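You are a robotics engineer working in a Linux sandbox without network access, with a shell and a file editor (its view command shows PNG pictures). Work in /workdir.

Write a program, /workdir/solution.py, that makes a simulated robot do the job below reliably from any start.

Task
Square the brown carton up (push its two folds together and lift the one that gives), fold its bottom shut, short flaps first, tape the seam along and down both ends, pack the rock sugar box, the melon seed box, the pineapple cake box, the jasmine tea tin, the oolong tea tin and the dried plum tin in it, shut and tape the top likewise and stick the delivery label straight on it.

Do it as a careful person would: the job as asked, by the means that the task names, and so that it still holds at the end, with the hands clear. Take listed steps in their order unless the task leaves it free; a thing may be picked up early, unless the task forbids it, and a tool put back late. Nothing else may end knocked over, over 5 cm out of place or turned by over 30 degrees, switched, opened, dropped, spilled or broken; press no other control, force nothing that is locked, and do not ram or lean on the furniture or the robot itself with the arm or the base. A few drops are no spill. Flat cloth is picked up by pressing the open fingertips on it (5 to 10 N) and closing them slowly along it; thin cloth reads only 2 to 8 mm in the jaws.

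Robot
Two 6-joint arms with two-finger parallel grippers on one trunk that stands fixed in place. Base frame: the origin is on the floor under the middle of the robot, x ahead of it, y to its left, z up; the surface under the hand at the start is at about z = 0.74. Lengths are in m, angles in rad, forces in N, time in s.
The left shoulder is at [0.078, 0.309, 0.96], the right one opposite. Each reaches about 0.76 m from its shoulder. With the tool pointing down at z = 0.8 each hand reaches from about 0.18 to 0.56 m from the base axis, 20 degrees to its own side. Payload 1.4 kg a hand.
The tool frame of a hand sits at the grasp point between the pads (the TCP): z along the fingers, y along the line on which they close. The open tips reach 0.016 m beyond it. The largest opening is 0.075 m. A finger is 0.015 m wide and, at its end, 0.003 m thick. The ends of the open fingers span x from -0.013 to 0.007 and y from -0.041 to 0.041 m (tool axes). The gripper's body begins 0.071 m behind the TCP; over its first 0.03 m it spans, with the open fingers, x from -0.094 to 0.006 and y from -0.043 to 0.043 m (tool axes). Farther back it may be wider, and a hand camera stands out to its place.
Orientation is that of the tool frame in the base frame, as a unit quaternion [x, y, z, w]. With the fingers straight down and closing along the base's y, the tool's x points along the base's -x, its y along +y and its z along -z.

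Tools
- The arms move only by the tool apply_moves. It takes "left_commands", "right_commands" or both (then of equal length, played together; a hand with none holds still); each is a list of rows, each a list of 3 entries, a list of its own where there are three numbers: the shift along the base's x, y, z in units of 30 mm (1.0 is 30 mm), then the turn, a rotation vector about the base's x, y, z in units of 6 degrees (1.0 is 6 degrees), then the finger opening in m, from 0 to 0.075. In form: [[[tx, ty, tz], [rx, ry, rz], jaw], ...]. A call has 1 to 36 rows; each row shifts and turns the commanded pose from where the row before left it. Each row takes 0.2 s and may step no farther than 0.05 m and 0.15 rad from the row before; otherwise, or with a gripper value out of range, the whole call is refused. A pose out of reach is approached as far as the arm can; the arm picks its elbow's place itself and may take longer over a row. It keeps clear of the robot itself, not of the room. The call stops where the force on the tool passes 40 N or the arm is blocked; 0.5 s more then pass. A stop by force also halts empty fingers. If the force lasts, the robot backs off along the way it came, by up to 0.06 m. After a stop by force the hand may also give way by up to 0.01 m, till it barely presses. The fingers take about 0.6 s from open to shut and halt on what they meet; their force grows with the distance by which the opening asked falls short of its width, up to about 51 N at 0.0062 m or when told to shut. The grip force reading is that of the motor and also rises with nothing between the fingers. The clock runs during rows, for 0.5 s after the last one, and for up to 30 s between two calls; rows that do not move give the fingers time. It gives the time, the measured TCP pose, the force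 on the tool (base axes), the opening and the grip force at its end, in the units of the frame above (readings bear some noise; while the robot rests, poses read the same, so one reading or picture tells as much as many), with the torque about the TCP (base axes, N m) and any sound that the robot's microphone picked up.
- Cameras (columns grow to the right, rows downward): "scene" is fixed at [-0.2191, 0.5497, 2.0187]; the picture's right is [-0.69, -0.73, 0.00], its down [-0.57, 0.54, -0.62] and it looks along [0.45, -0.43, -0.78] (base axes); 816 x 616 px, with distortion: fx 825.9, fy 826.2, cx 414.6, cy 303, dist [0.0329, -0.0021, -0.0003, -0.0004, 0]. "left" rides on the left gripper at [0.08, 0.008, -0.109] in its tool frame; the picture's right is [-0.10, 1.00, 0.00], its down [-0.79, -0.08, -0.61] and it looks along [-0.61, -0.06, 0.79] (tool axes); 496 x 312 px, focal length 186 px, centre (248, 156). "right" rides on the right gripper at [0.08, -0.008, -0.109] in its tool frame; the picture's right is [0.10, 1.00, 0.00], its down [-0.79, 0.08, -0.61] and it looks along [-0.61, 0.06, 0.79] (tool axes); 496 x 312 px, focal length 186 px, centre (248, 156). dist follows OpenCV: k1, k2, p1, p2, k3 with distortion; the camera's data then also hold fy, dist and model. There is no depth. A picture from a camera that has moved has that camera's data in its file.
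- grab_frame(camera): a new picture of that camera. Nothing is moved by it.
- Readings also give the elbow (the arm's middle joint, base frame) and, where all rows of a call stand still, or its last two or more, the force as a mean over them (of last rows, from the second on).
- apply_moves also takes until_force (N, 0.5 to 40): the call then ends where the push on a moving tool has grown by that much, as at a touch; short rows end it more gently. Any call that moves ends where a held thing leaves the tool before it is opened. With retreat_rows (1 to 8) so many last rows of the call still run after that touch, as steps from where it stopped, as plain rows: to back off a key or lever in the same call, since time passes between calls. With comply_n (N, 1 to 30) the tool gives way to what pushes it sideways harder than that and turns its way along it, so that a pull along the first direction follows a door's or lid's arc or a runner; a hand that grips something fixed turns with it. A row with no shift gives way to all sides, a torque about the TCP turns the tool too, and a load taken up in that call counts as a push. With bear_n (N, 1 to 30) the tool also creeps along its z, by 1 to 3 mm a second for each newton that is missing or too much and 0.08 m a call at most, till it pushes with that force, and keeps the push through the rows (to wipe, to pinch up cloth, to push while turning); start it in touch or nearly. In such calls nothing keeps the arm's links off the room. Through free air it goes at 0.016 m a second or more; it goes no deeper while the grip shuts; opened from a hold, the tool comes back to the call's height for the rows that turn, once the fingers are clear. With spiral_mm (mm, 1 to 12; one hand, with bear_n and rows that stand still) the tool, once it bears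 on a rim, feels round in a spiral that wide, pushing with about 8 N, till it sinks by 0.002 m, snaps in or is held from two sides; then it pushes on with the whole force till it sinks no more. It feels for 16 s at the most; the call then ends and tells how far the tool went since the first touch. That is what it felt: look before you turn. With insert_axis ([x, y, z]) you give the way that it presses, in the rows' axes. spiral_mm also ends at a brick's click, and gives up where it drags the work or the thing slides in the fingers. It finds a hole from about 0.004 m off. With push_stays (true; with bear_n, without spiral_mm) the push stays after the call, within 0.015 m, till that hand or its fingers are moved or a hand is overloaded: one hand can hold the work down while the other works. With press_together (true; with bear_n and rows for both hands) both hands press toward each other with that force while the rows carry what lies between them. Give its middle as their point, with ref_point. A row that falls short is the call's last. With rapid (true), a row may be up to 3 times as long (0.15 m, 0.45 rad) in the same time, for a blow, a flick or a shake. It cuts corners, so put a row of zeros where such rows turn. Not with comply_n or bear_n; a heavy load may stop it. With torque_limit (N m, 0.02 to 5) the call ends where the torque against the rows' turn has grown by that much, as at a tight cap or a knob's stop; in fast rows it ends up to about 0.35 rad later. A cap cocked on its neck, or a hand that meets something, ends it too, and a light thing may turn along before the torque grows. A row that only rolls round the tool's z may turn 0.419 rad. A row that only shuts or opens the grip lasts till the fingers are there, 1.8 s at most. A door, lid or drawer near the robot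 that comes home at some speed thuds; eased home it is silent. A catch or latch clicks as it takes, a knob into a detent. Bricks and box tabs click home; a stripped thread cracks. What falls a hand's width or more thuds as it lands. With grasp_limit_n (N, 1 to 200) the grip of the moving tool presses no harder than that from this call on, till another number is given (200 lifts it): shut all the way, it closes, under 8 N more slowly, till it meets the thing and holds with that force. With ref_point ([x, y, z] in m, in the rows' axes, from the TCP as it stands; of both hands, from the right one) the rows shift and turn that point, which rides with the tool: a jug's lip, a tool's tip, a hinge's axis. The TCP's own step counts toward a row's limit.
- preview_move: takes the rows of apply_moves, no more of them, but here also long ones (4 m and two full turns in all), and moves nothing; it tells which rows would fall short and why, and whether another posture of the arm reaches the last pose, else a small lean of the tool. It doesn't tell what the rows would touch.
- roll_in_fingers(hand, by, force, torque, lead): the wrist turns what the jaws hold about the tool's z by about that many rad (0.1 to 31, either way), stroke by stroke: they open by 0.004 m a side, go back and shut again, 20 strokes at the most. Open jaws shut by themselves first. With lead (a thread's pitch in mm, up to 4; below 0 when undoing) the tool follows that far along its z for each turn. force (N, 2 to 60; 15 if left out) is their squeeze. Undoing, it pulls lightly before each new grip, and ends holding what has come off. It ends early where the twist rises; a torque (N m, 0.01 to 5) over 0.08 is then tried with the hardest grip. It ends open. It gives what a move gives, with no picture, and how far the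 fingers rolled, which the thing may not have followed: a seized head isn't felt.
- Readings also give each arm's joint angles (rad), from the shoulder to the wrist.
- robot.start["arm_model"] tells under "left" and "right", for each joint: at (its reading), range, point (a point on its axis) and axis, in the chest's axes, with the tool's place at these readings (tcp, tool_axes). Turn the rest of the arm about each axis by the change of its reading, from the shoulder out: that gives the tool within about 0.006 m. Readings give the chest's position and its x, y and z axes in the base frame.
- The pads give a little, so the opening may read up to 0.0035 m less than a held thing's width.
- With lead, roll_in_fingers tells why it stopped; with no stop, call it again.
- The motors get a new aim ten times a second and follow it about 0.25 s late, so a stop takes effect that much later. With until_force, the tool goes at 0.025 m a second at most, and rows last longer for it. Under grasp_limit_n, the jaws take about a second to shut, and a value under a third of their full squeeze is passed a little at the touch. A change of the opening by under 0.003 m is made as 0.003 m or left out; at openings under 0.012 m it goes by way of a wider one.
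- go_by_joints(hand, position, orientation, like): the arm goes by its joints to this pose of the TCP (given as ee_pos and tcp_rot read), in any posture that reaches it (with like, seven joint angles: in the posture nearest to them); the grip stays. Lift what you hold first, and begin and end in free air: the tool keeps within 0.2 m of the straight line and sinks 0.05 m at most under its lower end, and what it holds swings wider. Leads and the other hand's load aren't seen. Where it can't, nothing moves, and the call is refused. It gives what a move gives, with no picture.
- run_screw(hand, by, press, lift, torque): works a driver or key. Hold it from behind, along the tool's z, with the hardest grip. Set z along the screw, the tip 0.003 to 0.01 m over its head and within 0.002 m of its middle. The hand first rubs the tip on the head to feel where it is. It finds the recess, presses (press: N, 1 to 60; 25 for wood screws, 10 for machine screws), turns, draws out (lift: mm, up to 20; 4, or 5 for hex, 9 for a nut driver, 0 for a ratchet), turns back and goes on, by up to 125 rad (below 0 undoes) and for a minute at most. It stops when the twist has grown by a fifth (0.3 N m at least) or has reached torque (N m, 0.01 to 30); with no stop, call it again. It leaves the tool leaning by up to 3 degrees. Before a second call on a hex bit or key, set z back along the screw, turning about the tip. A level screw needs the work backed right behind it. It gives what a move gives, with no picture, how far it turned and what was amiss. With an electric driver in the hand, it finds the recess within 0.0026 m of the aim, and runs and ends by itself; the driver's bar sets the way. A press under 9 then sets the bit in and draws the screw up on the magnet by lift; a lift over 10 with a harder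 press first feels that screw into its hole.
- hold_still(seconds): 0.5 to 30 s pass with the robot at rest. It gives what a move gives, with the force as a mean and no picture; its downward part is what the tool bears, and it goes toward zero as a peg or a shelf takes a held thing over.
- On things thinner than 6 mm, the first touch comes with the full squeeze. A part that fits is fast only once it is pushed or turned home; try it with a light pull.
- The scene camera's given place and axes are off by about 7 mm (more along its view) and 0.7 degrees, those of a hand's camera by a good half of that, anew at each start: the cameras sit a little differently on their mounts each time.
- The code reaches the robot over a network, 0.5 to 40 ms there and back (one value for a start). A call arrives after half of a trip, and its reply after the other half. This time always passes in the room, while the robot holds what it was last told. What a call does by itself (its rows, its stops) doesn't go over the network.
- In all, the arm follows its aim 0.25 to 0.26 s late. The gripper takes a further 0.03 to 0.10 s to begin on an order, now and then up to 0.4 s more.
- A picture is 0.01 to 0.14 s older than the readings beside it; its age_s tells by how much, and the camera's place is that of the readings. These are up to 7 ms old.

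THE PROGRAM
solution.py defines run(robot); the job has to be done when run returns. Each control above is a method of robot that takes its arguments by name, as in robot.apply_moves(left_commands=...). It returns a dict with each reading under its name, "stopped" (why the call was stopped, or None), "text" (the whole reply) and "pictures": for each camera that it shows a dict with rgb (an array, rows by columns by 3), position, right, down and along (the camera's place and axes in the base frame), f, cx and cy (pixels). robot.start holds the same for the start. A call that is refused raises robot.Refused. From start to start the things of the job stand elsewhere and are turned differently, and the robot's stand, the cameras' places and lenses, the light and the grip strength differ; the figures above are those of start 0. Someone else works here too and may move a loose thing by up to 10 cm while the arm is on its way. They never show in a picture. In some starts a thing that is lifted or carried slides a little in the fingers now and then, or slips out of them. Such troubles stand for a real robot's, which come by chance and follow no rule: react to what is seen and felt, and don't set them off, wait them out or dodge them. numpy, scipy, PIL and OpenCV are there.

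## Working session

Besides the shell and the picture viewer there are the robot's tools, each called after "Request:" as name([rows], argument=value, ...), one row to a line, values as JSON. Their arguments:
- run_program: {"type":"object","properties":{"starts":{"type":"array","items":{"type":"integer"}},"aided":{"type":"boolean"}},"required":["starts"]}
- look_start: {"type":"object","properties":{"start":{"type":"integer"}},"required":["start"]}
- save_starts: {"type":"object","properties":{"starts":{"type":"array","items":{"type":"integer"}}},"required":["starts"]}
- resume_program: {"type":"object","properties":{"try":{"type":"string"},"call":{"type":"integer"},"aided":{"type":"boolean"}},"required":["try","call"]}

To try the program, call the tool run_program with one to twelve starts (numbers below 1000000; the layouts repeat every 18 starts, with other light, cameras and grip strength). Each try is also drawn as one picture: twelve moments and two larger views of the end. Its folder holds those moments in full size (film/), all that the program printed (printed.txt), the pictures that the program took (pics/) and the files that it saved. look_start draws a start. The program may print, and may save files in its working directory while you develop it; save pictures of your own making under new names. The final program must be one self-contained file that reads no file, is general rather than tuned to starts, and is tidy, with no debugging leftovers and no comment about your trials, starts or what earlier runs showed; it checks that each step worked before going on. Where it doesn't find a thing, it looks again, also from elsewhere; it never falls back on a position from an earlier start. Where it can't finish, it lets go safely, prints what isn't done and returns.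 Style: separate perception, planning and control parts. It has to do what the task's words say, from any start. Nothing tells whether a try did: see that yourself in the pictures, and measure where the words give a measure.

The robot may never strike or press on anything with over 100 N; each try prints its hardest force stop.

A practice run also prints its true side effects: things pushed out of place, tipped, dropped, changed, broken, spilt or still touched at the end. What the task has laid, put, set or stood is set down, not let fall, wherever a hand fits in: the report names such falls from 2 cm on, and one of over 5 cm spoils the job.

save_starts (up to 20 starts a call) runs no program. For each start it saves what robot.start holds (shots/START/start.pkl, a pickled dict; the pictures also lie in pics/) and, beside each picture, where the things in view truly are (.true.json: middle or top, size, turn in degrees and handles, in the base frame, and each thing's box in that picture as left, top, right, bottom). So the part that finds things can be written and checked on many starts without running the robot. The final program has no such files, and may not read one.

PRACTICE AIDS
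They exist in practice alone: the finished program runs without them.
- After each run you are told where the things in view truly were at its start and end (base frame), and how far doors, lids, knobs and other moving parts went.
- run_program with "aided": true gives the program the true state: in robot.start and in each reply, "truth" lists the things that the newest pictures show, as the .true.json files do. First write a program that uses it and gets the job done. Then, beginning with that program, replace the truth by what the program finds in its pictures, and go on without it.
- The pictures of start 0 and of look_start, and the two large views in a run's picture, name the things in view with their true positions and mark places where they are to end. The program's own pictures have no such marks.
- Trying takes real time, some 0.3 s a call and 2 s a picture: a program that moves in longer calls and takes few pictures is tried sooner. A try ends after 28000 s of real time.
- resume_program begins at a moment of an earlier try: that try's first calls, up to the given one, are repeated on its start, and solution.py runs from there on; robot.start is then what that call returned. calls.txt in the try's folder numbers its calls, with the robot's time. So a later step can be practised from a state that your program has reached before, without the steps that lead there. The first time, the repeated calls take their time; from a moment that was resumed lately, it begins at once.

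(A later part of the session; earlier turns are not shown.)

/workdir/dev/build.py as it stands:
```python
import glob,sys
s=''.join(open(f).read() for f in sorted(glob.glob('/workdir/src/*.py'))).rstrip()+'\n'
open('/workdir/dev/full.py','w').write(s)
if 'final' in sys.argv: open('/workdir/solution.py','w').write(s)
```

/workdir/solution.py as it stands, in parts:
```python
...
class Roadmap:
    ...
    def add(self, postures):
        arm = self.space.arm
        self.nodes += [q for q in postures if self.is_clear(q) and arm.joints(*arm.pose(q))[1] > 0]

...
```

```bash
cd /workdir; cat src/d_wfind.py
```

```text
# ======================================================================================
# Perception: finding things
# ======================================================================================

SCENE = 'scene'
SURE = 0.45         # share of an outline that has to lie on edges of the pictures


def placed(thing, values):
    return replace(thing, place=vec(values[0], values[1], thing.place[2]), yaw=values[2])


def hiding(things):
    return [replace(solid, colour=None) for solid in solids_of(things)]


def fit_thing(make, guess, spread, views, others):
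    """The thing, made from values that begin with its place, whose outline fits best; and the fit.

    Each view is allowed a small error of its own, in height and in its line of sight.
    """
    cover, thing, size = hiding(others), make(guess), len(guess)

    def scene(values):
        solids = make(values).solids() + cover
        return [(replace(view, position=view.position + error[0] * Z, centre=view.centre + error[1:]), solids)
                for view, error in zip(views, values[size:].reshape(-1, 3))]

    views = [view for view in views if any(view.shows(solid.block().corners()).any() for solid in thing.solids())]
    reach = max([view.focal[0] * 2 * spread[0] / norm(thing.place - view.position) for view in views] + [7])
    fit = fit_outlines(scene, [*guess] + [0, 0, 0] * len(views), [*spread] + [0.0025, 0.6, 0.6] * len(views),
                       (int(min(reach, 24)), 5, 3) if views else ())
    return make(fit.values), fit


def refine(thing, views, others=(), shift=0.012, spin=8.0):
    """The thing in the place nearby where its outline fits best, and the fit."""
    if isinstance(thing, Gun) and thing.on_edge():     # it may lean any way
        gun, fit = fit_thing(lambda values: Gun(at_height(values[:3], TABLE), *values[2:5]),
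                             [*thing.place[:2], thing.yaw, thing.roll, thing.rise], [shift, shift, spin, 12, 12], views, others)
        if abs(sin(gun.roll)) > 0.3:
            return gun, fit
        thing = gun.ways_up()[int(cos(gun.roll) < 0)]
    return fit_thing(functools.partial(placed, thing), [*thing.place[:2], thing.yaw], [shift, shift, spin], views, others)


def colour_spots(thing):
    """By colour: points spread over the solids of a thing and points on the table around it, about its place."""
    parts, spots = placed(thing, NONE).solids(), {}
    solids = [s for s in parts if s.colour and s.block().half[:2].max() > 0.02]
    for solid in solids:
        half = solid.shape.corners.max(axis=0) * (0.75 if solid.block().is_round else 0.92)
        steps = [np.linspace(-h, h, min(6, max(2, round(h / 0.012)))) if h > 0.006 else [h] for h in half]
        steps[2] = steps[2][-1:] if solid.axes[2, 2] > 0.9 else steps[2]
        for point in solid.middle + np.array(list(itertools.product(*steps))) @ solid.axes.T:
            if min(parts, key=lambda part: part.reach_of_rays(point + Z, -Z[None])[0]).colour == solid.colour:
                spots.setdefault(solid.colour, []).append(point)
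    corners = np.vstack([solid.block().corners() for solid in solids])
    around = [at_height(corners[(corners @ heading(a)).argmax()] + 0.025 * heading(a), TABLE) for a in range(15, 360, 30)]
    return {colour: (np.array(points[::1 + len(points) // 40]), np.array(around)) for colour, points in spots.items()}


def likely_places(thing, views, low, high, yaws, step):
    """The places (x, y, yaw) where the pictures show all the colours of a thing and not around it, best first."""
    grid = np.array(list(itertools.product(np.arange(low[0], high[0], step), np.arange(low[1], high[1], step), [0])))

    def mean_at(view, shown, spots):
        points = (grid[:, None] + spots).reshape(-1, 3)
        column, row = np.clip(view.project(points) + 1.5, 0, vec(*shown.shape[::-1]) - 1).astype(int).T
        return shown[row, column].reshape(len(grid), -1).mean(axis=1)

    by_colour = []
    for colour, (spots, around) in colour_spots(thing).items():
        by_colour.append(np.zeros((len(yaws), len(grid))))
        for view in views:
            own = likeness(view.rgb, colour)
            inside, outside = np.pad((own - 0.3) * (view.hidden == 0), 1), np.pad(own * (view.hidden == 0), 1)
            for i, R in enumerate(turn(Z, yaw) for yaw in yaws):
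                by_colour[-1][i] += mean_at(view, inside, spots @ R.T) - 0.7 * mean_at(view, outside, around @ R.T)
    scores = np.mean(by_colour, axis=0) + np.min(by_colour, axis=0)
    while scores.max() > 0.05:
        i, k = np.unravel_index(scores.argmax(), scores.shape)
        yield vec(grid[k, 0], grid[k, 1], yaws[i])
        scores[:, np.linalg.norm(grid - grid[k], axis=1) < 0.045] = 0


def search(thing, views, low, high, yaws, others=(), step=0.012):
    """Look for a thing anywhere between two corners; None if it isn't seen."""
    thing = replace(thing, place=TABLE * Z)
    squarish = isinstance(thing, Feeder) or isinstance(thing, Good) and not thing.is_round     # its colour tells no yaw
    spins = (-45, 0, 45, 90) if squarish else (0,)
    found = []
    for values in itertools.islice(likely_places(thing, views, low, high, yaws, step), 3):
        found += [refine(placed(thing, values + spin * Z), views, others, 0.012, 12) for spin in spins]
    found = [(candidate, fit) for candidate, fit in found if fit.share > SURE and not fit.partial and not any(
        block.distance(candidate.place + 0.015 * Z) < 0.005 for block in blocks_of(others))]
    return max(found, key=lambda pair: pair[1].found * pair[1].share)[0] if found else None


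def is_sure(fit):
    return fit.share > SURE and fit.found > 14 and fit.spread[:2].max() < 0.002 and not fit.partial


def find_again(thing, views, others, shift=0.01, spin=5.0):
    """The thing near its last place or, if it has been moved, a little way off; None if it isn't seen well."""
    turns = (0, 90) if isinstance(thing, Good) and not thing.is_round else (0,)     # a box is nearly square
    found, fit = max((refine(replace(thing, yaw=thing.yaw + by), views, others, shift, spin) for by in turns),
                     key=lambda pair: pair[1].share)
    if fit.share < 0.65:
        yaws = thing.yaw + (np.zeros(1) if isinstance(thing, Good) else np.arange(-48, 49, 8))
        moved = search(thing, views, thing.place - 0.15, thing.place + 0.15, yaws, others)
        if moved is not None:
            found, fit = max((found, fit), refine(moved, views, others, 0.01, 5), key=lambda pair: pair[1].share)
    return found if is_sure(fit) else None


def find_fallen(thing, views, others):
    """The thing anywhere on the table, whichever way up; None if it isn't seen."""
    yaws = np.zeros(1) if isinstance(thing, Good) else np.arange(-180, 180, 12)
    found = filter(None, (search(lying, views, (0.15, -0.85), (0.9, 0.5), yaws, others, 0.015) for lying in thing.ways_up()))
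    found, fit = max((refine(candidate, views, others, 0.01, 5) for candidate in found), default=(None, None),
                     key=lambda pair: pair[1].found * pair[1].share ** 2)
    return found if found and is_sure(fit) else None


def refine_carton(carton, views, others):
    """Like refine, but the carton's shear and the angles of its folded flaps are fitted as well."""
    if isinstance(carton, FlatCarton):
        return refine(carton, views, others)

    def make(values):
        return replace(placed(carton, values), shear=values[3], flaps=dict(zip(carton.flaps, np.minimum(values[4:8], 96))))

    rigid = carton.taped or max(carton.flaps.values()) > 30
    return fit_thing(make, [*carton.place[:2], carton.yaw, carton.shear, *carton.flaps.values()],
                     [0.012, 0.012, 5, 1 if rigid else 7] + [
                         0.1 if carton.is_shut() else 8 if 5 < angle < 88 else 2 for angle in carton.flaps.values()],
                     views, others)


def find_carton(guesses, views, others):
    """The carton in the likeliest of several shapes, near their places or a little way off; None if it isn't seen."""
    def worth(pair):
        """In doubt, a flap counts as less folded."""
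        return pair[1].found * pair[1].share * (1 - 0.0006 * sum(getattr(pair[0], 'flaps', UNFOLDED).values()))

    found, fit = max((refine_carton(guess, views, others) for guess in guesses), key=worth)
    if fit.share < SURE + 0.05:
        moved = [refine_carton(placed(guess, values), views, others) for guess in guesses
                 for values in itertools.islice(likely_places(guess, views, guess.place - 0.16, guess.place + 0.16,
                                                              guess.yaw + np.arange(-48, 49, 8), 0.016), 1)]
        found, fit = max([(found, fit)] + moved, key=worth)
    found, fit = refine_carton(found.flattened() if found.shear < 8 else found, views, others)
    if isinstance(found, Carton):       # so slight a lean can't be told from none
        found = found.with_flaps(**{side: 0.0 for side, angle in found.flaps.items() if abs(angle) < 6})
    return found if fit.share > SURE and fit.spread[:2].max() < 0.002 else None


def find_label(carton, views):
    """The label on the carton's top; None if it isn't seen there."""
    label, fit = max((refine(label_on(carton, half), views, [carton], 0.015, 6) for half in (-1, 1)),
                     key=lambda pair: pair[1].found * pair[1].share)
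    return label if fit.share > SURE and fit.found > 14 else None


def in_sight(eye, spots, facing, things):
    """Which of the spots, on a face that looks one way, can be seen from a point."""
    distance = np.linalg.norm(spots - eye, axis=1)
    rays = (spots - eye) / distance[:, None]
    return np.all([rays @ facing < -0.25] + [s.reach_of_rays(eye, rays) > distance - 0.012 for s in solids_of(things)], axis=0)


def colours_at(view, spots):
    return view.sample(view.project(spots)[None])[0]


def colour_share(view, spots, colour, things):
    """How many of the spots that a view shows from above have a colour; None if it shows too few."""
    shown = view.shows(spots) & in_sight(view.position, spots, Z, things)
    return likeness(colours_at(view, spots[shown]), colour).mean() if shown.mean() > 0.3 else None


def tape_shown(view, carton, spots, facing):
    """Which of the spots on the carton a view shows with tape on them, which is deeper in colour than the board."""
    lanes = [spots + off * carton.across for off in (-0.05, -0.008, 0.008, 0.05)]
    depth = [chroma(colours_at(view, lane)).sum(axis=1) for lane in lanes]
    shown = np.all([view.shows(lane) for lane in lanes], axis=0) & in_sight(view.position, spots, facing, [carton])
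    least = np.interp(unit(view.position - spots[0]) @ facing, (0.4, 0.7), (0.09, 0.22))     # at a slant, it is paler
    return shown & (np.minimum(depth[1], depth[2]) - (depth[0] + depth[3]) / 2 > least)


def confirmed(things, views):
    """Those of the named things whose outlines the views bear out."""
    def is_seen(name):
        solids = things[name].solids() + hiding(thing for other, thing in things.items() if other != name)
        outlines = [Outline(view, solids, 3) for view in views]
        hits = np.concatenate([outline.hits() for outline in outlines])
        return hits.sum() > SURE * len(hits) and not lacks_a_part(outlines, hits)

    return {name: thing for name, thing in things.items() if is_seen(name)}


def find_on_table(views, known):
    """Add to the known things, by name, those that the views show."""
    wanted = [('carton', FlatCarton(NONE, 0), (0.2, -0.55), (0.7, 0.15), np.arange(-150, -29, 6), 0.02),
              ('gun', Gun(NONE, 0), (0.25, -0.85), (0.75, -0.25), np.arange(-180, 180, 12), 0.016),
              ('feeder', Feeder(NONE, 0), (0.4, -0.45), (0.9, 0.3), np.arange(-60, 61, 12), 0.014)]
    wanted += [(good.name, good, (0.15, -0.3), (0.9, 0.55), [0], 0.01) for good in GOODS]
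    known = dict(known)
    for name, thing, low, high, yaws, step in wanted:
        thing = known.get(name) or search(thing, views, low, high, yaws, list(known.values()), step)
        if thing is not None:
            known[name] = thing
    return known


class TableMap:
    """Where the table is, and what stands on it apart from the known things."""
    LOW, CELL, SHAPE = vec(0.1, -0.95), 0.01, (85, 155)

    def __init__(self, views, things):
        cells = np.indices(self.SHAPE).reshape(2, -1).T
        spots = np.column_stack([self.LOW + self.CELL * cells, np.full(len(cells), TABLE)])
        solids = solids_of(things)
        votes, seen = np.zeros(len(spots)), np.zeros(len(spots))
        for view in views:
            rays = spots - view.position
            clear = view.shows(spots) & (rays[:, 2] < -0.3 * np.linalg.norm(rays, axis=1))
            for solid in solids:
                clear[clear] = solid.reach_of_rays(view.position, rays[clear]) > 1
            rgb = view.sample(view.project(spots).reshape(*self.SHAPE, 2)).reshape(-1, 3)
            votes += clear * likeness(rgb, 'table') * (rgb.max(axis=1) < 0.68)
            seen += clear
        under = np.min([block.distance(spots) for block in blocks_of(things)], axis=0) < 0.025
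        bare = ((votes > 0.45 * seen) | under).reshape(self.SHAPE).astype(np.uint8)
        bare = cv2.morphologyEx(bare, cv2.MORPH_OPEN, np.ones((4, 4), np.uint8))
        parts = cv2.connectedComponents(bare, connectivity=4)[1]
        top = parts == np.bincount(parts[under.reshape(self.SHAPE) & (parts > 0)]).argmax()
        self.top = cv2.fillConvexPoly(np.zeros_like(bare), cv2.convexHull(cv2.findNonZero(top.astype(np.uint8))), 1)
        taken = (seen.reshape(self.SHAPE) > 0) & (bare == 0) & (np.maximum.accumulate(
            cv2.erode(self.top, np.ones((7, 7), np.uint8)), axis=0) > 0)
        self.taken = cv2.morphologyEx(taken.astype(np.uint8), cv2.MORPH_OPEN, np.ones((4, 4), np.uint8))
        self.room = cv2.distanceTransform(self.top, cv2.DIST_L2, 3) * self.CELL

    def room_at(self, points):
        """How far points are from the table's edge."""
        cells = np.rint((np.atleast_2d(points)[:, :2] - self.LOW) / self.CELL).astype(int)
        return self.room[tuple(np.clip(cells, 0, np.array(self.SHAPE) - 1).T)]

    def blocks(self, strip=6):
        """The unknown things, each reaching from its front to the far side: tools beside the work, boards behind it."""
        blocks = []
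        for first in range(0, self.SHAPE[1] - strip, strip):
            rows = np.flatnonzero(self.taken[:, first:first + strip].sum(axis=1) >= strip / 2)
            if len(rows):
                front = self.LOW + self.CELL * vec(rows[0], first + strip / 2 - 0.5)
                is_beside = self.top[:rows[0]].any(axis=1).sum() * self.CELL < 0.38
                blocks.append(standing_block(front + vec(0.3, 0), (0.6, strip * self.CELL, 0.15 if is_beside else 0.3)))
        return blocks


# ======================================================================================
# Perception: calibration
# ======================================================================================

TOUCH_GIVE = 0.0022     # how far arm and fingertips give, unread, when they bear on the table


@dataclass
class Shot:
    """A picture with its camera as given, and the joint readings of the arm that carries it."""
    camera: str
    view: View
    joints: np.ndarray = None


class Calibration:
    """How the arms and the cameras truly stand: eleven errors for each arm, then six for each camera."""
    SPREAD = np.concatenate([[0.015, 0.015, 0.015, 0.05, 0.04, 0.04, 0.004, 0.004, 0.004, 0.012, 0.012]] * 2
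                            + [[0.0006, 0.0006, 0.001] + [0.004] * 3] * 2 + [[0.007, 0.007, 0.012] + [0.012] * 3])

    def __init__(self, values=np.zeros(len(SPREAD))):
        self.values = values
        self.arm = {LEFT: Arm(LEFT, values[:11]), RIGHT: Arm(RIGHT, values[11:22])}
        self.mount = dict(zip((LEFT, RIGHT, SCENE), values[22:].reshape(3, 6)))

    def view(self, shot):
        view, error = shot.view, self.mount[shot.camera]
        position, axes = view.position + view.axes @ error[:3], view.axes @ from_rotvec(error[3:])
        if shot.camera != SCENE:
            (p0, R0), (p, R) = ideal_pose(shot.camera, shot.joints), self.arm[shot.camera].pose(shot.joints)
            position, axes = p + R @ R0.T @ (position - p0), R @ R0.T @ axes
        return replace(view, position=position, axes=axes)


def mount_shift(shots):
    """How far a hand's camera sits from its given place, by the outline of the open fingers in all its pictures."""
    view, s = shots[0].view, SIDE[shots[0].camera]
    light = np.mean([shot.view.rgb.mean(axis=2) for shot in shots], axis=0)
    edges = np.linspace(GRIPPER_EDGES[:, 0], GRIPPER_EDGES[:, 1], 9).reshape(-1, 3) * vec(1, s, 1)
    poses = [(*ideal_pose(shot.camera, shot.joints), shot.view) for shot in shots]
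    local = np.mean([(p + edges @ R.T - seen.position) @ seen.axes for p, R, seen in poses], axis=0)
    pixels = (local[:, :2] / local[:, 2:]).reshape(9, -1, 2)
    along = np.tile(pixels[-1] - pixels[0], (9, 1))
    outward = s * along[:, ::-1] * vec(1, -1) / np.linalg.norm(along, axis=1, keepdims=True)
    shift, grid = NONE, np.array(list(itertools.product(range(-7, 8), range(-7, 8), range(-11, 12))))
    for step, blur in ((0.0015, 2.5), (0.0003, 1.0)):
        moved = local - (shift + step * grid)[:, None]
        pixels = moved[..., :2] / moved[..., 2:] * view.focal + view.centre
        blurred = replace(view, rgb=cv2.GaussianBlur(light, (0, 0), blur))
        contrast = blurred.sample(pixels + blur * outward) - blurred.sample(pixels - blur * outward)
        shift = shift + step * grid[np.sqrt(np.maximum(contrast, 0)).sum(axis=1).argmax()]
    return shift


def match_freely(view, solids, pivot):
    """The outline of solids, matched to a picture whose camera may be well off; None if there is no match."""
    def scene(values):
        E = from_rotvec(values[3:])
        return [(replace(view, position=pivot + values[:3] + E @ (view.position - pivot), axes=E @ view.axes), solids)]

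    fit = fit_outlines(scene, np.zeros(6), [0.018] * 3 + [0.05] * 3, (32, 10, 4), 1500)
    return Outline(*scene(fit.values)[0], 3) if fit.share > 0.5 and fit.found > 25 else None


def calibrate(shots, things, scene_view, touches=()):
    """Fit the errors of the arms and cameras, and the places of the things, to all the pictures at once.

    The scene view is the one in which the things were placed. Touches are hands with their joint readings
    while their shut fingers bore on the table.
    Returns the calibration, the things and how many pictures of each camera agreed.
    """
    given, size = Calibration(np.zeros_like(Calibration.SPREAD)), len(Calibration.SPREAD)
    for hand in SIDE:
        given.mount[hand][:3] = mount_shift([shot for shot in shots if shot.camera == hand])
    solids = solids_of(things.values())
    matches = [(shot, Outline(scene_view, solids, 4) if shot.camera == SCENE else
                match_freely(given.view(shot), solids, ideal_pose(shot.camera, shot.joints)[0])) for shot in shots]
    matches = [(shot, outline) for shot, outline in matches if outline is not None]

    def unpack(values):
        return Calibration(values[:size]), {name: placed(thing, pose) for (name, thing), pose
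                                            in zip(things.items(), values[size:].reshape(-1, 3))}

    def scene_of(chosen):
        def scene(values):
            calibration, moved = unpack(values)
            solids = solids_of(moved.values())
            return [(calibration.view(shot), solids) for shot in chosen]
        return scene

    def misses(values):
        arm = Calibration(values[:size]).arm
        return [(lowest_of_tips(*arm[hand].pose(q)) - TABLE + TOUCH_GIVE) / 0.0008 for hand, q in touches]

    guess = np.concatenate([given.values] + [[*thing.place[:2], thing.yaw] for thing in things.values()])
    spread = np.concatenate([Calibration.SPREAD] + [[0.03, 0.03, 10]] * len(things))
    used, outlines = zip(*matches)
    fit = fit_outlines(scene_of(used), guess, spread, (40, 6, 3, 3), 0, outlines, misses)
    agreed = dict.fromkeys((LEFT, RIGHT, SCENE), 0)
    for shot, (view, solids) in zip(shots, scene_of(shots)(fit.values)):
        agreed[shot.camera] += int(Outline(view, solids, 3).share() > SURE)
    return *unpack(fit.values), agreed
```

```bash
cd /workdir; cat src/f3_tape.py src/f6_label.py
```

```text
# ======================================================================================
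# Planning: the tape gun
# ======================================================================================

GUN_WEIGHT, GUN_BALANCE = 4.3, vec(0.03, 0.005, 0)
GUN_BALLS = np.array([[*(GUN_ROLL + 0.026 * heading(a)), 0.03] for a in range(0, 360, 60)]
                     + [[u, -0.0185, 0, 0.016] for u in (-0.14, -0.115, -0.09)]
                     + [[0.105, -0.02, 0, 0.029], [0.128, -0.037, 0, 0.026]])
ROLLER_RADIUS, HANDLE_WIDTH = 0.011, (0.015, 0.026)


@dataclass
class GunGrip:
    """How the right hand holds the gun: the pose of the tool in the gun's frame."""
    p: np.ndarray
    R: np.ndarray

    def load(self):
        return Load(GUN_WEIGHT, (GUN_BALANCE - self.p) @ self.R,
                    np.column_stack([(GUN_BALLS[:, :3] - self.p) @ self.R, GUN_BALLS[:, 3]]))

    def waypoint(self, p, R, **details):
        """The hand's waypoint for a pose of the gun."""
        return Waypoint(p + R @ self.p, R @ self.R, **details)

    def roller(self, p, R):
        """Where the roller is at a pose of the tool."""
        return p + R @ self.R.T @ (GUN_ROLLER - self.p)

    def rolling(self, roller, onward, rise, force=NONE):
        """Waypoint for the roller's place, the level way that it goes and the handle's angle above that way."""
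        head, side = -cos(rise) * onward - sin(rise) * Z, np.cross(Z, onward)
        R = np.column_stack([head, np.cross(side, head), side])
        return self.waypoint(roller - R @ GUN_ROLLER, R, force=force, point=roller)


# For taping, the hand's camera has to be on the side of the gun's head.
TAPING_GRIP = GunGrip(vec(-0.046, -0.0185, -0.008), aim(180, 100))


def taking_gun(gun):
    """Ways to grip the gun for taping; the jaws may turn it a little as they shut."""
    for spin in (0, 6, 12):
        grasp = TAPING_GRIP.waypoint(*gun.pose(), jaw=0.06)
        after = replace(gun, yaw=gun.yaw + spin, place=at_height(grasp.p + turn(Z, spin) @ (gun.place - grasp.p), TABLE))
        grasp = riding(grasp, gun, after)
        yield [reach(RIGHT, grasp.shifted(0.085 * Z)), move(RIGHT, grasp.shifted(0.012 * Z), exact=True),
               move(RIGHT, grasp, speed=0.03, exact=True),
               move(RIGHT, replace(grasp, jaw=0), rows=5, width=HANDLE_WIDTH, after=after)]


def pinch_handle(gun, grasp, lean=0):
    widest = (0.035 if gun.on_edge() else HANDLE_WIDTH[1]) + abs(lean) / 2000
    return [reach(RIGHT, grasp.shifted(0.08 * Z)), move(RIGHT, grasp, exact=True),
            move(RIGHT, replace(grasp, jaw=0), rows=8, width=(HANDLE_WIDTH[0], widest))]


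def nudging_gun(gun, goal):
    """Ways to slide the gun over the table by its handle. To get farther out, the hand leans over."""
    way, lift = between(gun, goal), (2.5 if gun.on_edge() else 1) * Z
    holds = ((60, -0.058), (46, -0.055), (75, -0.085), (60, -0.125), (90, -0.125), (105, -0.135), (125, -0.135), (140, -0.11))
    for lean, (pitch, hold), flip in itertools.product((0, 15, -15, 30, -30), holds, (0, 180)):
        R = turn(Z, gun.yaw) @ turn(X, -lean) @ aim(0, pitch, flip)
        grasp = Waypoint(gun.handle(hold) + abs(lean) / 7000 * Z, R, 0.05 + 0.02 * gun.on_edge())
        end = riding(grasp, gun, goal)
        yield [*pinch_handle(gun, grasp, lean),
               move(RIGHT, *(replace(riding(grasp, gun, g), jaw=0, force=lift) for g in way), speed=0.05, rows=2, exact=True,
                    after=goal),
               release(RIGHT, end), move(RIGHT, end.shifted(0.08 * Z))]


def in_plane(point, yaw, pitch, flip):
    """Tool frame that closes across a yaw, and otherwise points away from the right arm's base at about a pitch."""
    way = outward(RIGHT, point, pitch)[:, 2]
    return aim(yaw, math.degrees(math.atan2(-way[2], way @ heading(yaw))), flip)


def tipping_gun(gun):
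    """Ways to tip the gun from its edge toward its plate, until it goes on by itself."""
    (p, R), side = gun.pose(), -np.sign(sin(gun.roll))
    foot, left = gun.place - 0.025 * side * heading(gun.yaw + 90), abs(wrap(gun.roll))
    flat = turn(heading(gun.yaw), side * left)
    after = Gun(at_height(foot + flat @ (p - foot), TABLE), azimuth(flat @ R[:, 0]))
    for rest, hold, pitch, flip in itertools.product((35, 50), (-0.065, -0.095, -0.125), (60, 80, 40), (0, 180)):
        grasp = Waypoint(gun.handle(hold), in_plane(gun.handle(hold), gun.yaw, pitch, flip), 0.07)
        way = [grasp.turned(turn(heading(gun.yaw), side * angle), foot) for angle in np.linspace(0, max(left - rest, 10), 6)]
        out = way[-1].shifted(-0.06 * way[-1].R[:, 2])
        yield [*pinch_handle(gun, grasp),
               move(RIGHT, *(replace(w, jaw=0, force=Z) for w in way), speed=0.06, rows=2, after=after, swept=blocks_of([after])),
               release(RIGHT, way[-1]), move(RIGHT, out, out.shifted(0.04 * Z), speed=0.04)]


def flipping_gun(gun, after):
    """Ways to turn the gun over. It is lifted by the handle's end, which pivots in the fingers, until it hangs;
    then it is swung past the upright and laid back."""
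    def arc(g, hold):
        head = g.place + g.pose()[1] @ GUN_ROLLER + GUN_LEVEL * Z
        points = [head + turn(heading(g.yaw + 90), angle) @ (g.handle(hold) - head) for angle in range(0, 76, 15)]
        return [*points, at_height(points[-1], TABLE + 0.29)]

    def waypoint(point, yaw, pitch, flip, swing=0.0):
        return Waypoint(point, turn(heading(yaw + 90), swing) @ in_plane(point, yaw, pitch, flip), 0, 2 * Z)

    rising, sinking, spin = arc(gun, -0.1), arc(after, -0.112)[::-1], wrap(after.yaw + 180 - gun.yaw)
    for by, pitch, flip in itertools.product((spin, spin - math.copysign(360, spin)), (75, 60, 90, 45), (0, 180)):
        up = [waypoint(p, gun.yaw, angle, flip) for p, angle in zip(rising, np.linspace(pitch, 72, 7))]
        way = np.linspace([*rising[-1], gun.yaw], [*sinking[0] - 0.06 * heading(after.yaw), gun.yaw + by], 4 + int(abs(by) / 25))
        over = [waypoint(place[:3], place[3], 72, flip) for place in way]
        down = [waypoint(p, gun.yaw + by, 72, flip, swing) for p, swing in zip(sinking, (38, 38, 34, 26, 18, 10, 5))]
        hanging = [standing_block(at_height(place[:3], TABLE), (0.15, 0.12, 0.25), place[3]) for place in way[1:]]
        first, last = (replace(w, jaw=0.05, force=NONE) for w in (up[0], down[-1]))
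        yield [*pinch_handle(gun, first),
               move(RIGHT, *up, *over, *down, speed=0.07, rows=2, after=after, swept=hanging + blocks_of([after])),
               move(RIGHT, replace(last, jaw=0), rows=3), release(RIGHT, last), move(RIGHT, last.shifted(0.08 * Z))]


def drawing_gun(gun, goal):
    """Ways to draw the gun over the table, without turning it, by a fingertip that bears on the middle of its roll."""
    for pitch, swing in itertools.product((62, GRIPPING_PITCH), (0, 25, -25)):
        def at(g, bear=0.0, up=0.0, drag=0.0):
            point = g.solids()[0].middle + ((0.054 if g.on_edge() else GUN_LEVEL) + up) * Z
            return replace(pressing(point, turn(Z, swing) @ outward(RIGHT, point, pitch), 0),
                           force=drag * unit(goal.place - gun.place) - bear * Z)

        yield [reach(RIGHT, at(gun, up=0.07)), move(RIGHT, at(gun, up=0.01), exact=True), move(RIGHT, at(gun, 9), rows=3),
               move(RIGHT, *(at(g, 9, drag=5.5) for g in between(gun, goal)), speed=0.05, rows=2, after=goal),
               move(RIGHT, at(goal, 4), at(goal), at(goal, up=0.07), rows=3)]


def sliding_gun(planner, ways, gun, goal, enough=0.1):
    """The legs of one of the ways from gun to goal, if there is room for it; else None."""
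    def room(*places):
        return min(planner.room_for(*blocks_of(places)), *(planner.table.room_at(g.place)[0] - 0.055 for g in places))

    if room(*between(gun, goal)[1:]) < min(enough * 0.02, room(gun)):
        return None
    return planner.choose(ways(gun, goal), gun, enough, max(enough, 0.4))[0]


def gun_toward(planner, gun, goal):
    """The legs that slide the gun to a goal or, from an awkward place, a part of the way."""
    def by_handle(start):
        stops = [replace(start, place=start.place + share * (goal.place - start.place) + aside * Y,
                         yaw=start.yaw + share * wrap(goal.yaw - start.yaw))
                 for share in (0.7, 0.4, 0.2) for aside in (0, 0.05, 0.1, -0.06)]
        return next(filter(None, (sliding_gun(planner, nudging_gun, start, stop) for stop in [moved_to(start, goal), *stops])), None)

    def by_roll():
        stops = [replace(gun, place=vec(x, y, TABLE)) for x in np.arange(0.32, 0.6, 0.04) for y in np.arange(-0.56, -0.3, 0.04)]
        for stop in sorted(stops, key=lambda stop: norm(stop.place - gun.place) + norm(stop.place - goal.place - 0.1 * Y)):
            legs = norm(stop.place - gun.place) > 0.03 and sliding_gun(planner, drawing_gun, gun, stop)
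            if legs and by_handle(stop):
                return legs
        raise NoRoom('no way to move the tape gun')

    return by_handle(gun) or by_roll()


def gun_righting(planner, gun):
    """The legs that put a fallen gun back on its plate or, failing that, slide it toward where that can be done."""
    def roomiest(lying, x, yaw):
        return max((replace(lying, place=vec(x, y, TABLE), yaw=yaw) for y in (-0.47, -0.52, -0.42, -0.57)),
                   key=lambda place: min(0.05, planner.room_for(*blocks_of([place]))))

    def righting(place, enough):
        ways = tipping_gun(place) if gun.on_edge() else (legs for end in landings for legs in flipping_gun(place, end))
        return planner.choose((legs for legs in ways if planner.table.room_at(legs[3].after.place)[0] > 0.08),
                              place, enough, max(enough, 0.4))[0]

    landings = [roomiest(Gun(NONE, 0), 0.42, yaw) for yaw in (-10, -60, 40, -110)]
    sites = [roomiest(gun, 0.42, yaw) for yaw in sorted(range(-180, 180, 30), key=lambda yaw: abs(wrap(yaw - gun.yaw)))]
    legs = righting(gun, 0.05)
    for site in sites:
        with contextlib.suppress(NoRoom):
            legs = legs or righting(site, 0.3) and gun_toward(planner, gun, site)
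    if not legs:
        raise NoRoom('no way to right the tape gun')
    return legs


def gun_staging(planner, gun):
    """The nearest place of the gun in which it can be gripped for taping."""
    places = [replace(gun, place=gun.place + vec(x, y, 0), yaw=gun.yaw + spin) for spin in range(0, 91, 10)
              for x in np.arange(-0.12, 0.07, 0.03) for y in np.arange(-0.06, 0.1, 0.03)]
    places.sort(key=lambda place: norm(place.place - gun.place) + 0.002 * (place.yaw - gun.yaw))
    for enough in (0.4, 0.15):
        for place in places:
            if planner.choose(taking_gun(place), place, enough)[0] and (
                    place is places[0] or sliding_gun(planner, nudging_gun, gun, place, enough)):
                return gun if place is places[0] else place
    raise Trouble('no way to take the tape gun')


ROLLER_END = HALF_LENGTH + BOARD / 2 + ROLLER_RADIUS     # where the roller is when it bears on an end wall


def on_seam(carton, onward=0.0, across=0.0, up=0.0):
    """A point given from the middle of the shut flaps; onward is the way of taping, from right to left."""
    return carton.top() + 0.0008 * Z - onward * carton.along + across * carton.across + up * Z


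def roller_at(carton, onward, up, rise, forward=0.0, down=0.0):
    """Waypoint that has the gun's roller in line with the seam, and pushes with it."""
    return TAPING_GRIP.rolling(on_seam(carton, onward, 0, up), -carton.along, rise, -forward * carton.along - down * Z)


def on_flaps(carton, up, push, jaw=0.05, against=0.0):
    """Waypoint that has a left finger over each long flap, and pushes down and against the way of taping."""
    pitch = GRIPPING_PITCH - np.interp(up, [0.02, 0.09], [0, 18])
    return fingertip(on_seam(carton, 0.05, 0, up), aim(carton.yaw, pitch), against * carton.along - push * Z, jaw)


def shutting(carton):
    """The legs that press both long flaps shut; the fingers stay wide apart while the gap between the flaps is."""
    closing = [(0.005, 0), (0.005, 6)] if carton.is_shut() else [(0.04, 1, OPEN), (0.025, 6, OPEN), (0.015, 9, 0.06)]
    return [reach(LEFT, on_flaps(carton, 0.09, 0, OPEN)), move(LEFT, on_flaps(carton, 0.068, 0, OPEN), rows=3, exact=True),
            move(LEFT, *(on_flaps(carton, *stage) for stage in closing), on_flaps(carton, 0.005, 12), rows=4, slack=0.018,
                 after=carton.with_flaps(**SHUT))]


def taping(carton, sound=None):
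    """Ways to lay the tape up the right end, along the top and down the left end, and to cut it.

    The left hand holds the flaps shut and steadies the carton. The soft arm can't keep the roller bearing round an
    edge, so the roller is lifted over each; it feels the height of the top before it goes down the left end.
    """
    def along_top(places, rise, forward=1, down=7):
        return [roller_at(carton, onward, ROLLER_RADIUS, rise, forward, down) for onward in places]

    def at_end(beyond, up, rise, back=0.0):
        return roller_at(carton, ROLLER_END + beyond, up, rise, -back)

    beginning = [
        reach(RIGHT, roller_at(carton, -ROLLER_END - 0.035, -0.045, 100)),
        move(RIGHT, roller_at(carton, -ROLLER_END - 0.02, -0.05, 100), exact=True),
        *shutting(carton),
        both(*({LEFT: on_flaps(carton, 0.005, 12, against=max(0, push - 2.5)),
                RIGHT: roller_at(carton, -ROLLER_END, up, 100, push)} for up, push in (
            (-0.05, 0), (-0.05, 6), (-0.05, 6), (-0.032, 6), (-0.014, 6), (-0.002, 5), (0.008, 1))), rows=4, sound=sound),
        move(RIGHT, roller_at(carton, -ROLLER_END, 0.026, 95), rows=4, exact=True),
        move(RIGHT, roller_at(carton, -0.1, 0.025, 90), *along_top([-0.1], 85, 0), *along_top((-0.075, -0.05), 80),
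             rows=4, sound=sound),
        move(LEFT, on_flaps(carton, 0.007, 0), on_flaps(carton, 0.05, 0).shifted(-0.03 * carton.along), rows=3)]
    for swing, low in itertools.product((48, 36, 60), (30, 38)):
        def aside(push, up=0.0):
            return pressing(on_seam(carton, 0.02, 0.064, up), aim(carton.yaw - min(swing, 48), 42), push)

        def brace(push, up=0.0, against=0.0):
            spot = pressing(on_seam(carton, 0.03, 0.049, up), aim(carton.yaw - swing, GRIPPING_PITCH - 200 * up), push)
            return replace(spot, force=spot.force - against * carton.along)

        stages = [{LEFT: brace(12, 0, 0.4 * push), RIGHT: at_end(0, up, low, push)}
                  for up, push in ((-0.015, 2.5), (-0.016, 5.8), (-0.029, 5.8), (-0.044, 5.8), (-0.058, 5.8))]
        yield [
            *beginning, move(LEFT, aside(0, 0.04), aside(0), aside(7), rows=4),
            move(RIGHT, *along_top((-0.025, 0, 0.025, 0.05), 75), *along_top([0.07], 62), *along_top([0.082], 45, 0, 6),
                 rows=4, sound=sound, feels=True),
            move(RIGHT, *along_top([0.101], 45, 0.5, 5.5), at_end(-0.016, 0.018, 43), at_end(0.026, 0.022, low),
                 at_end(0.024, -0.016, low), rows=4),
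            move(LEFT, aside(0), aside(0, 0.015), brace(0, 0.015), brace(0), brace(12), rows=3),
            both(*stages[:2], rows=4, slack=0.025), both(*stages[2:], rows=4, slack=0.025, sound=sound),
            move(RIGHT, *(at_end(0, -0.058, rise, 4) for rise in (44, 50, 55, 60)), rows=4),
            both({LEFT: brace(12), RIGHT: at_end(0.025, -0.052, 52)}, rows=4),
            move(LEFT, brace(0), brace(0, 0.04).shifted(0.025 * carton.across), rows=3)]


# ======================================================================================
# Planning: the label
# ======================================================================================

LABEL_HELD = 0.017      # of its length, between the fingers
LABEL_CARRIED = TABLE + 0.2


def label_grasp(feeder, roll, pitch=22):
    """The fingers round the label's free end, one over it and one under it."""
    return fingertip(feeder.free_end() + LABEL_HELD * heading(feeder.yaw), aim(feeder.yaw, pitch, roll), jaw=0.035)


def taking_label(feeder, hand, roll):
    """Ways to pinch the label's free end and lift it off the feeder."""
    for pitch in (22, 14, 30):
        grasp, back = label_grasp(feeder, roll, pitch), -heading(feeder.yaw)
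        before, shut = grasp.shifted(0.035 * back), replace(grasp, jaw=0)
        yield [reach(hand, before.shifted(0.02 * back + 0.02 * Z)), move(hand, before, exact=True),
               move(hand, grasp, speed=0.04, exact=True, slack=0.008), move(hand, shut, rows=4),
               move(hand, shut.shifted(0.015 * back + 0.015 * Z), shut.shifted(0.04 * back + 0.06 * Z),
                    shut.shifted(0.04 * back + (LABEL_CARRIED - LABEL_LEVEL) * Z), speed=0.05)]


def laying_label(carton, feeder, hand, roll):
    """Ways to lay the held label on the carton, far end first, and to let go while the other hand holds it down."""
    other = OTHER[hand]
    yaw = carton.yaw + 180 * int(carton.along @ (carton.place - arm_base(hand)) < 0)
    ahead = azimuth(carton.place - arm_base(other))
    start = at_height(feeder.free_end() - 0.02 * heading(feeder.yaw), LABEL_CARRIED)
    for steep, swing, half in itertools.product((70, 55), (0, 40, -40), (-1, 1)):
        middle = label_on(carton, half).place

        def holding(onward, up, jaw=0.0):
            tip = middle + (onward + LABEL_HELD - LABEL_SIZE[0] / 2) * heading(yaw) + up * Z
            return fingertip(tip, aim(yaw, 26, roll), jaw=jaw)

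        def dab(onward, push, up=0.0):
            return pressing(middle + onward * heading(yaw) + up * Z, aim(ahead + swing, steep), push)

        above = holding(0.018, LABEL_CARRIED - middle[2])
        yield [move(hand, *(fingertip(start + t * (above.point - start), aim(feeder.yaw + t * wrap(yaw - feeder.yaw), 26, roll))
                            for t in np.linspace(0, 1, 5))),
               move(hand, holding(0.018, 0.07), exact=True, slack=0.008),
               move(hand, holding(0.017, 0.055), holding(0.008, 0.035), holding(0.002, 0.018), holding(0, 0.007), rows=3),
               reach(other, dab(0.035, 0, 0.06)),
               move(other, dab(0.035, 0, 0.01), dab(0.035, 6), dab(0.035, 6), dab(0.035, 0, 0.01),
                    dab(0.01, 0, 0.01), dab(0.01, 7), rows=3),
               move(hand, holding(0, 0.01, 0.01), rows=4),
               move(hand, holding(-0.03, 0.012, 0.01), holding(-0.045, 0.02, 0.01), holding(-0.045, 0.06, 0.01), speed=0.04),
               move(other, dab(0.01, 0), dab(0.01, 0, 0.06), rows=3)]


def smoothing(label):
    """Ways to rub the label down in three lanes, with the smooth side of the fingers trailing."""
    for hand, flip, swing in itertools.product((RIGHT, LEFT), (0, 180), (0, 30, -30)):
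        onward, aside = heading(label.yaw + flip), heading(label.yaw + flip + 90)

        def at(along, lane, push, up=0.0):
            return pressing(label.place + along * onward + lane * aside + up * Z, aim(label.yaw + flip + swing, 42), push)

        yield [reach(hand, at(0.05, 0, 0, 0.06)),
               *(move(hand, at(0.05, lane, 0, 0.012), at(0.05, lane, 0), at(0.05, lane, 6),
                      *(at(along, lane, 6) for along in np.linspace(0.05, -0.055, 6)),
                      at(-0.052, lane, 0), at(-0.052, lane, 0, 0.015), rows=3) for lane in (0, 0.025, -0.025)),
               move(hand, at(-0.052, -0.025, 0, 0.06))]
```

```bash
cd /workdir; python3 dev/build.py final; python3 - <<'E'
import ast,re,collections
src=open('solution.py').read()
t=ast.parse(src)
names=collections.Counter(re.findall(r'[A-Za-z_][A-Za-z_0-9]*',src))
defs=set()
for n in ast.walk(t):
    if isinstance(n,(ast.FunctionDef,ast.ClassDef)): defs.add(n.name)
    if isinstance(n,ast.Name) and isinstance(n.ctx,ast.Store): defs.add(n.id)
    if isinstance(n,ast.arg): defs.add(n.arg)
    if isinstance(n,ast.Attribute) and isinstance(n.ctx,ast.Store): defs.add(n.attr)
print([d for d in defs if names[d]==1])
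L=src.split('\n')
print(len(L),collections.Counter(min(len(l)//5*5,140) for l in L if len(l)>=115))
# unused locals/args
for f in ast.walk(t):
    if isinstance(f,ast.FunctionDef):
        loads={n.id for n in ast.walk(f) if isinstance(n,ast.Name) and isinstance(n.ctx,ast.Load)}
        st={n.id for n in ast.walk(f) if isinstance(n,ast.Name) and isinstance(n.ctx,ast.Store)}|{a.arg for a in f.args.args}
        u=st-loads-{'_','self'}
        if u: print(f.name,u)
print([l.strip() for l in L if 'print(' in l])
E
python3 -m pyflakes solution.py 2>&1 | head; python3 -m pycodestyle --max-line-length=130 solution.py 2>&1| head
```

```text
['on_level', 'jaw0']
3445 Counter({115: 92, 120: 51, 125: 24, 130: 9, 135: 1})
follow {'jaw0'}
["print(f'Trying again: {trouble}.')", "print('The label does not lie quite straight on the top.')", "print(f'Stopped: {trouble}. Not done: ' + ', '.join(what for what, _ in steps) + '.')"]
python3.13: No module named pyflakes
python3.13: No module named pycodestyle
```

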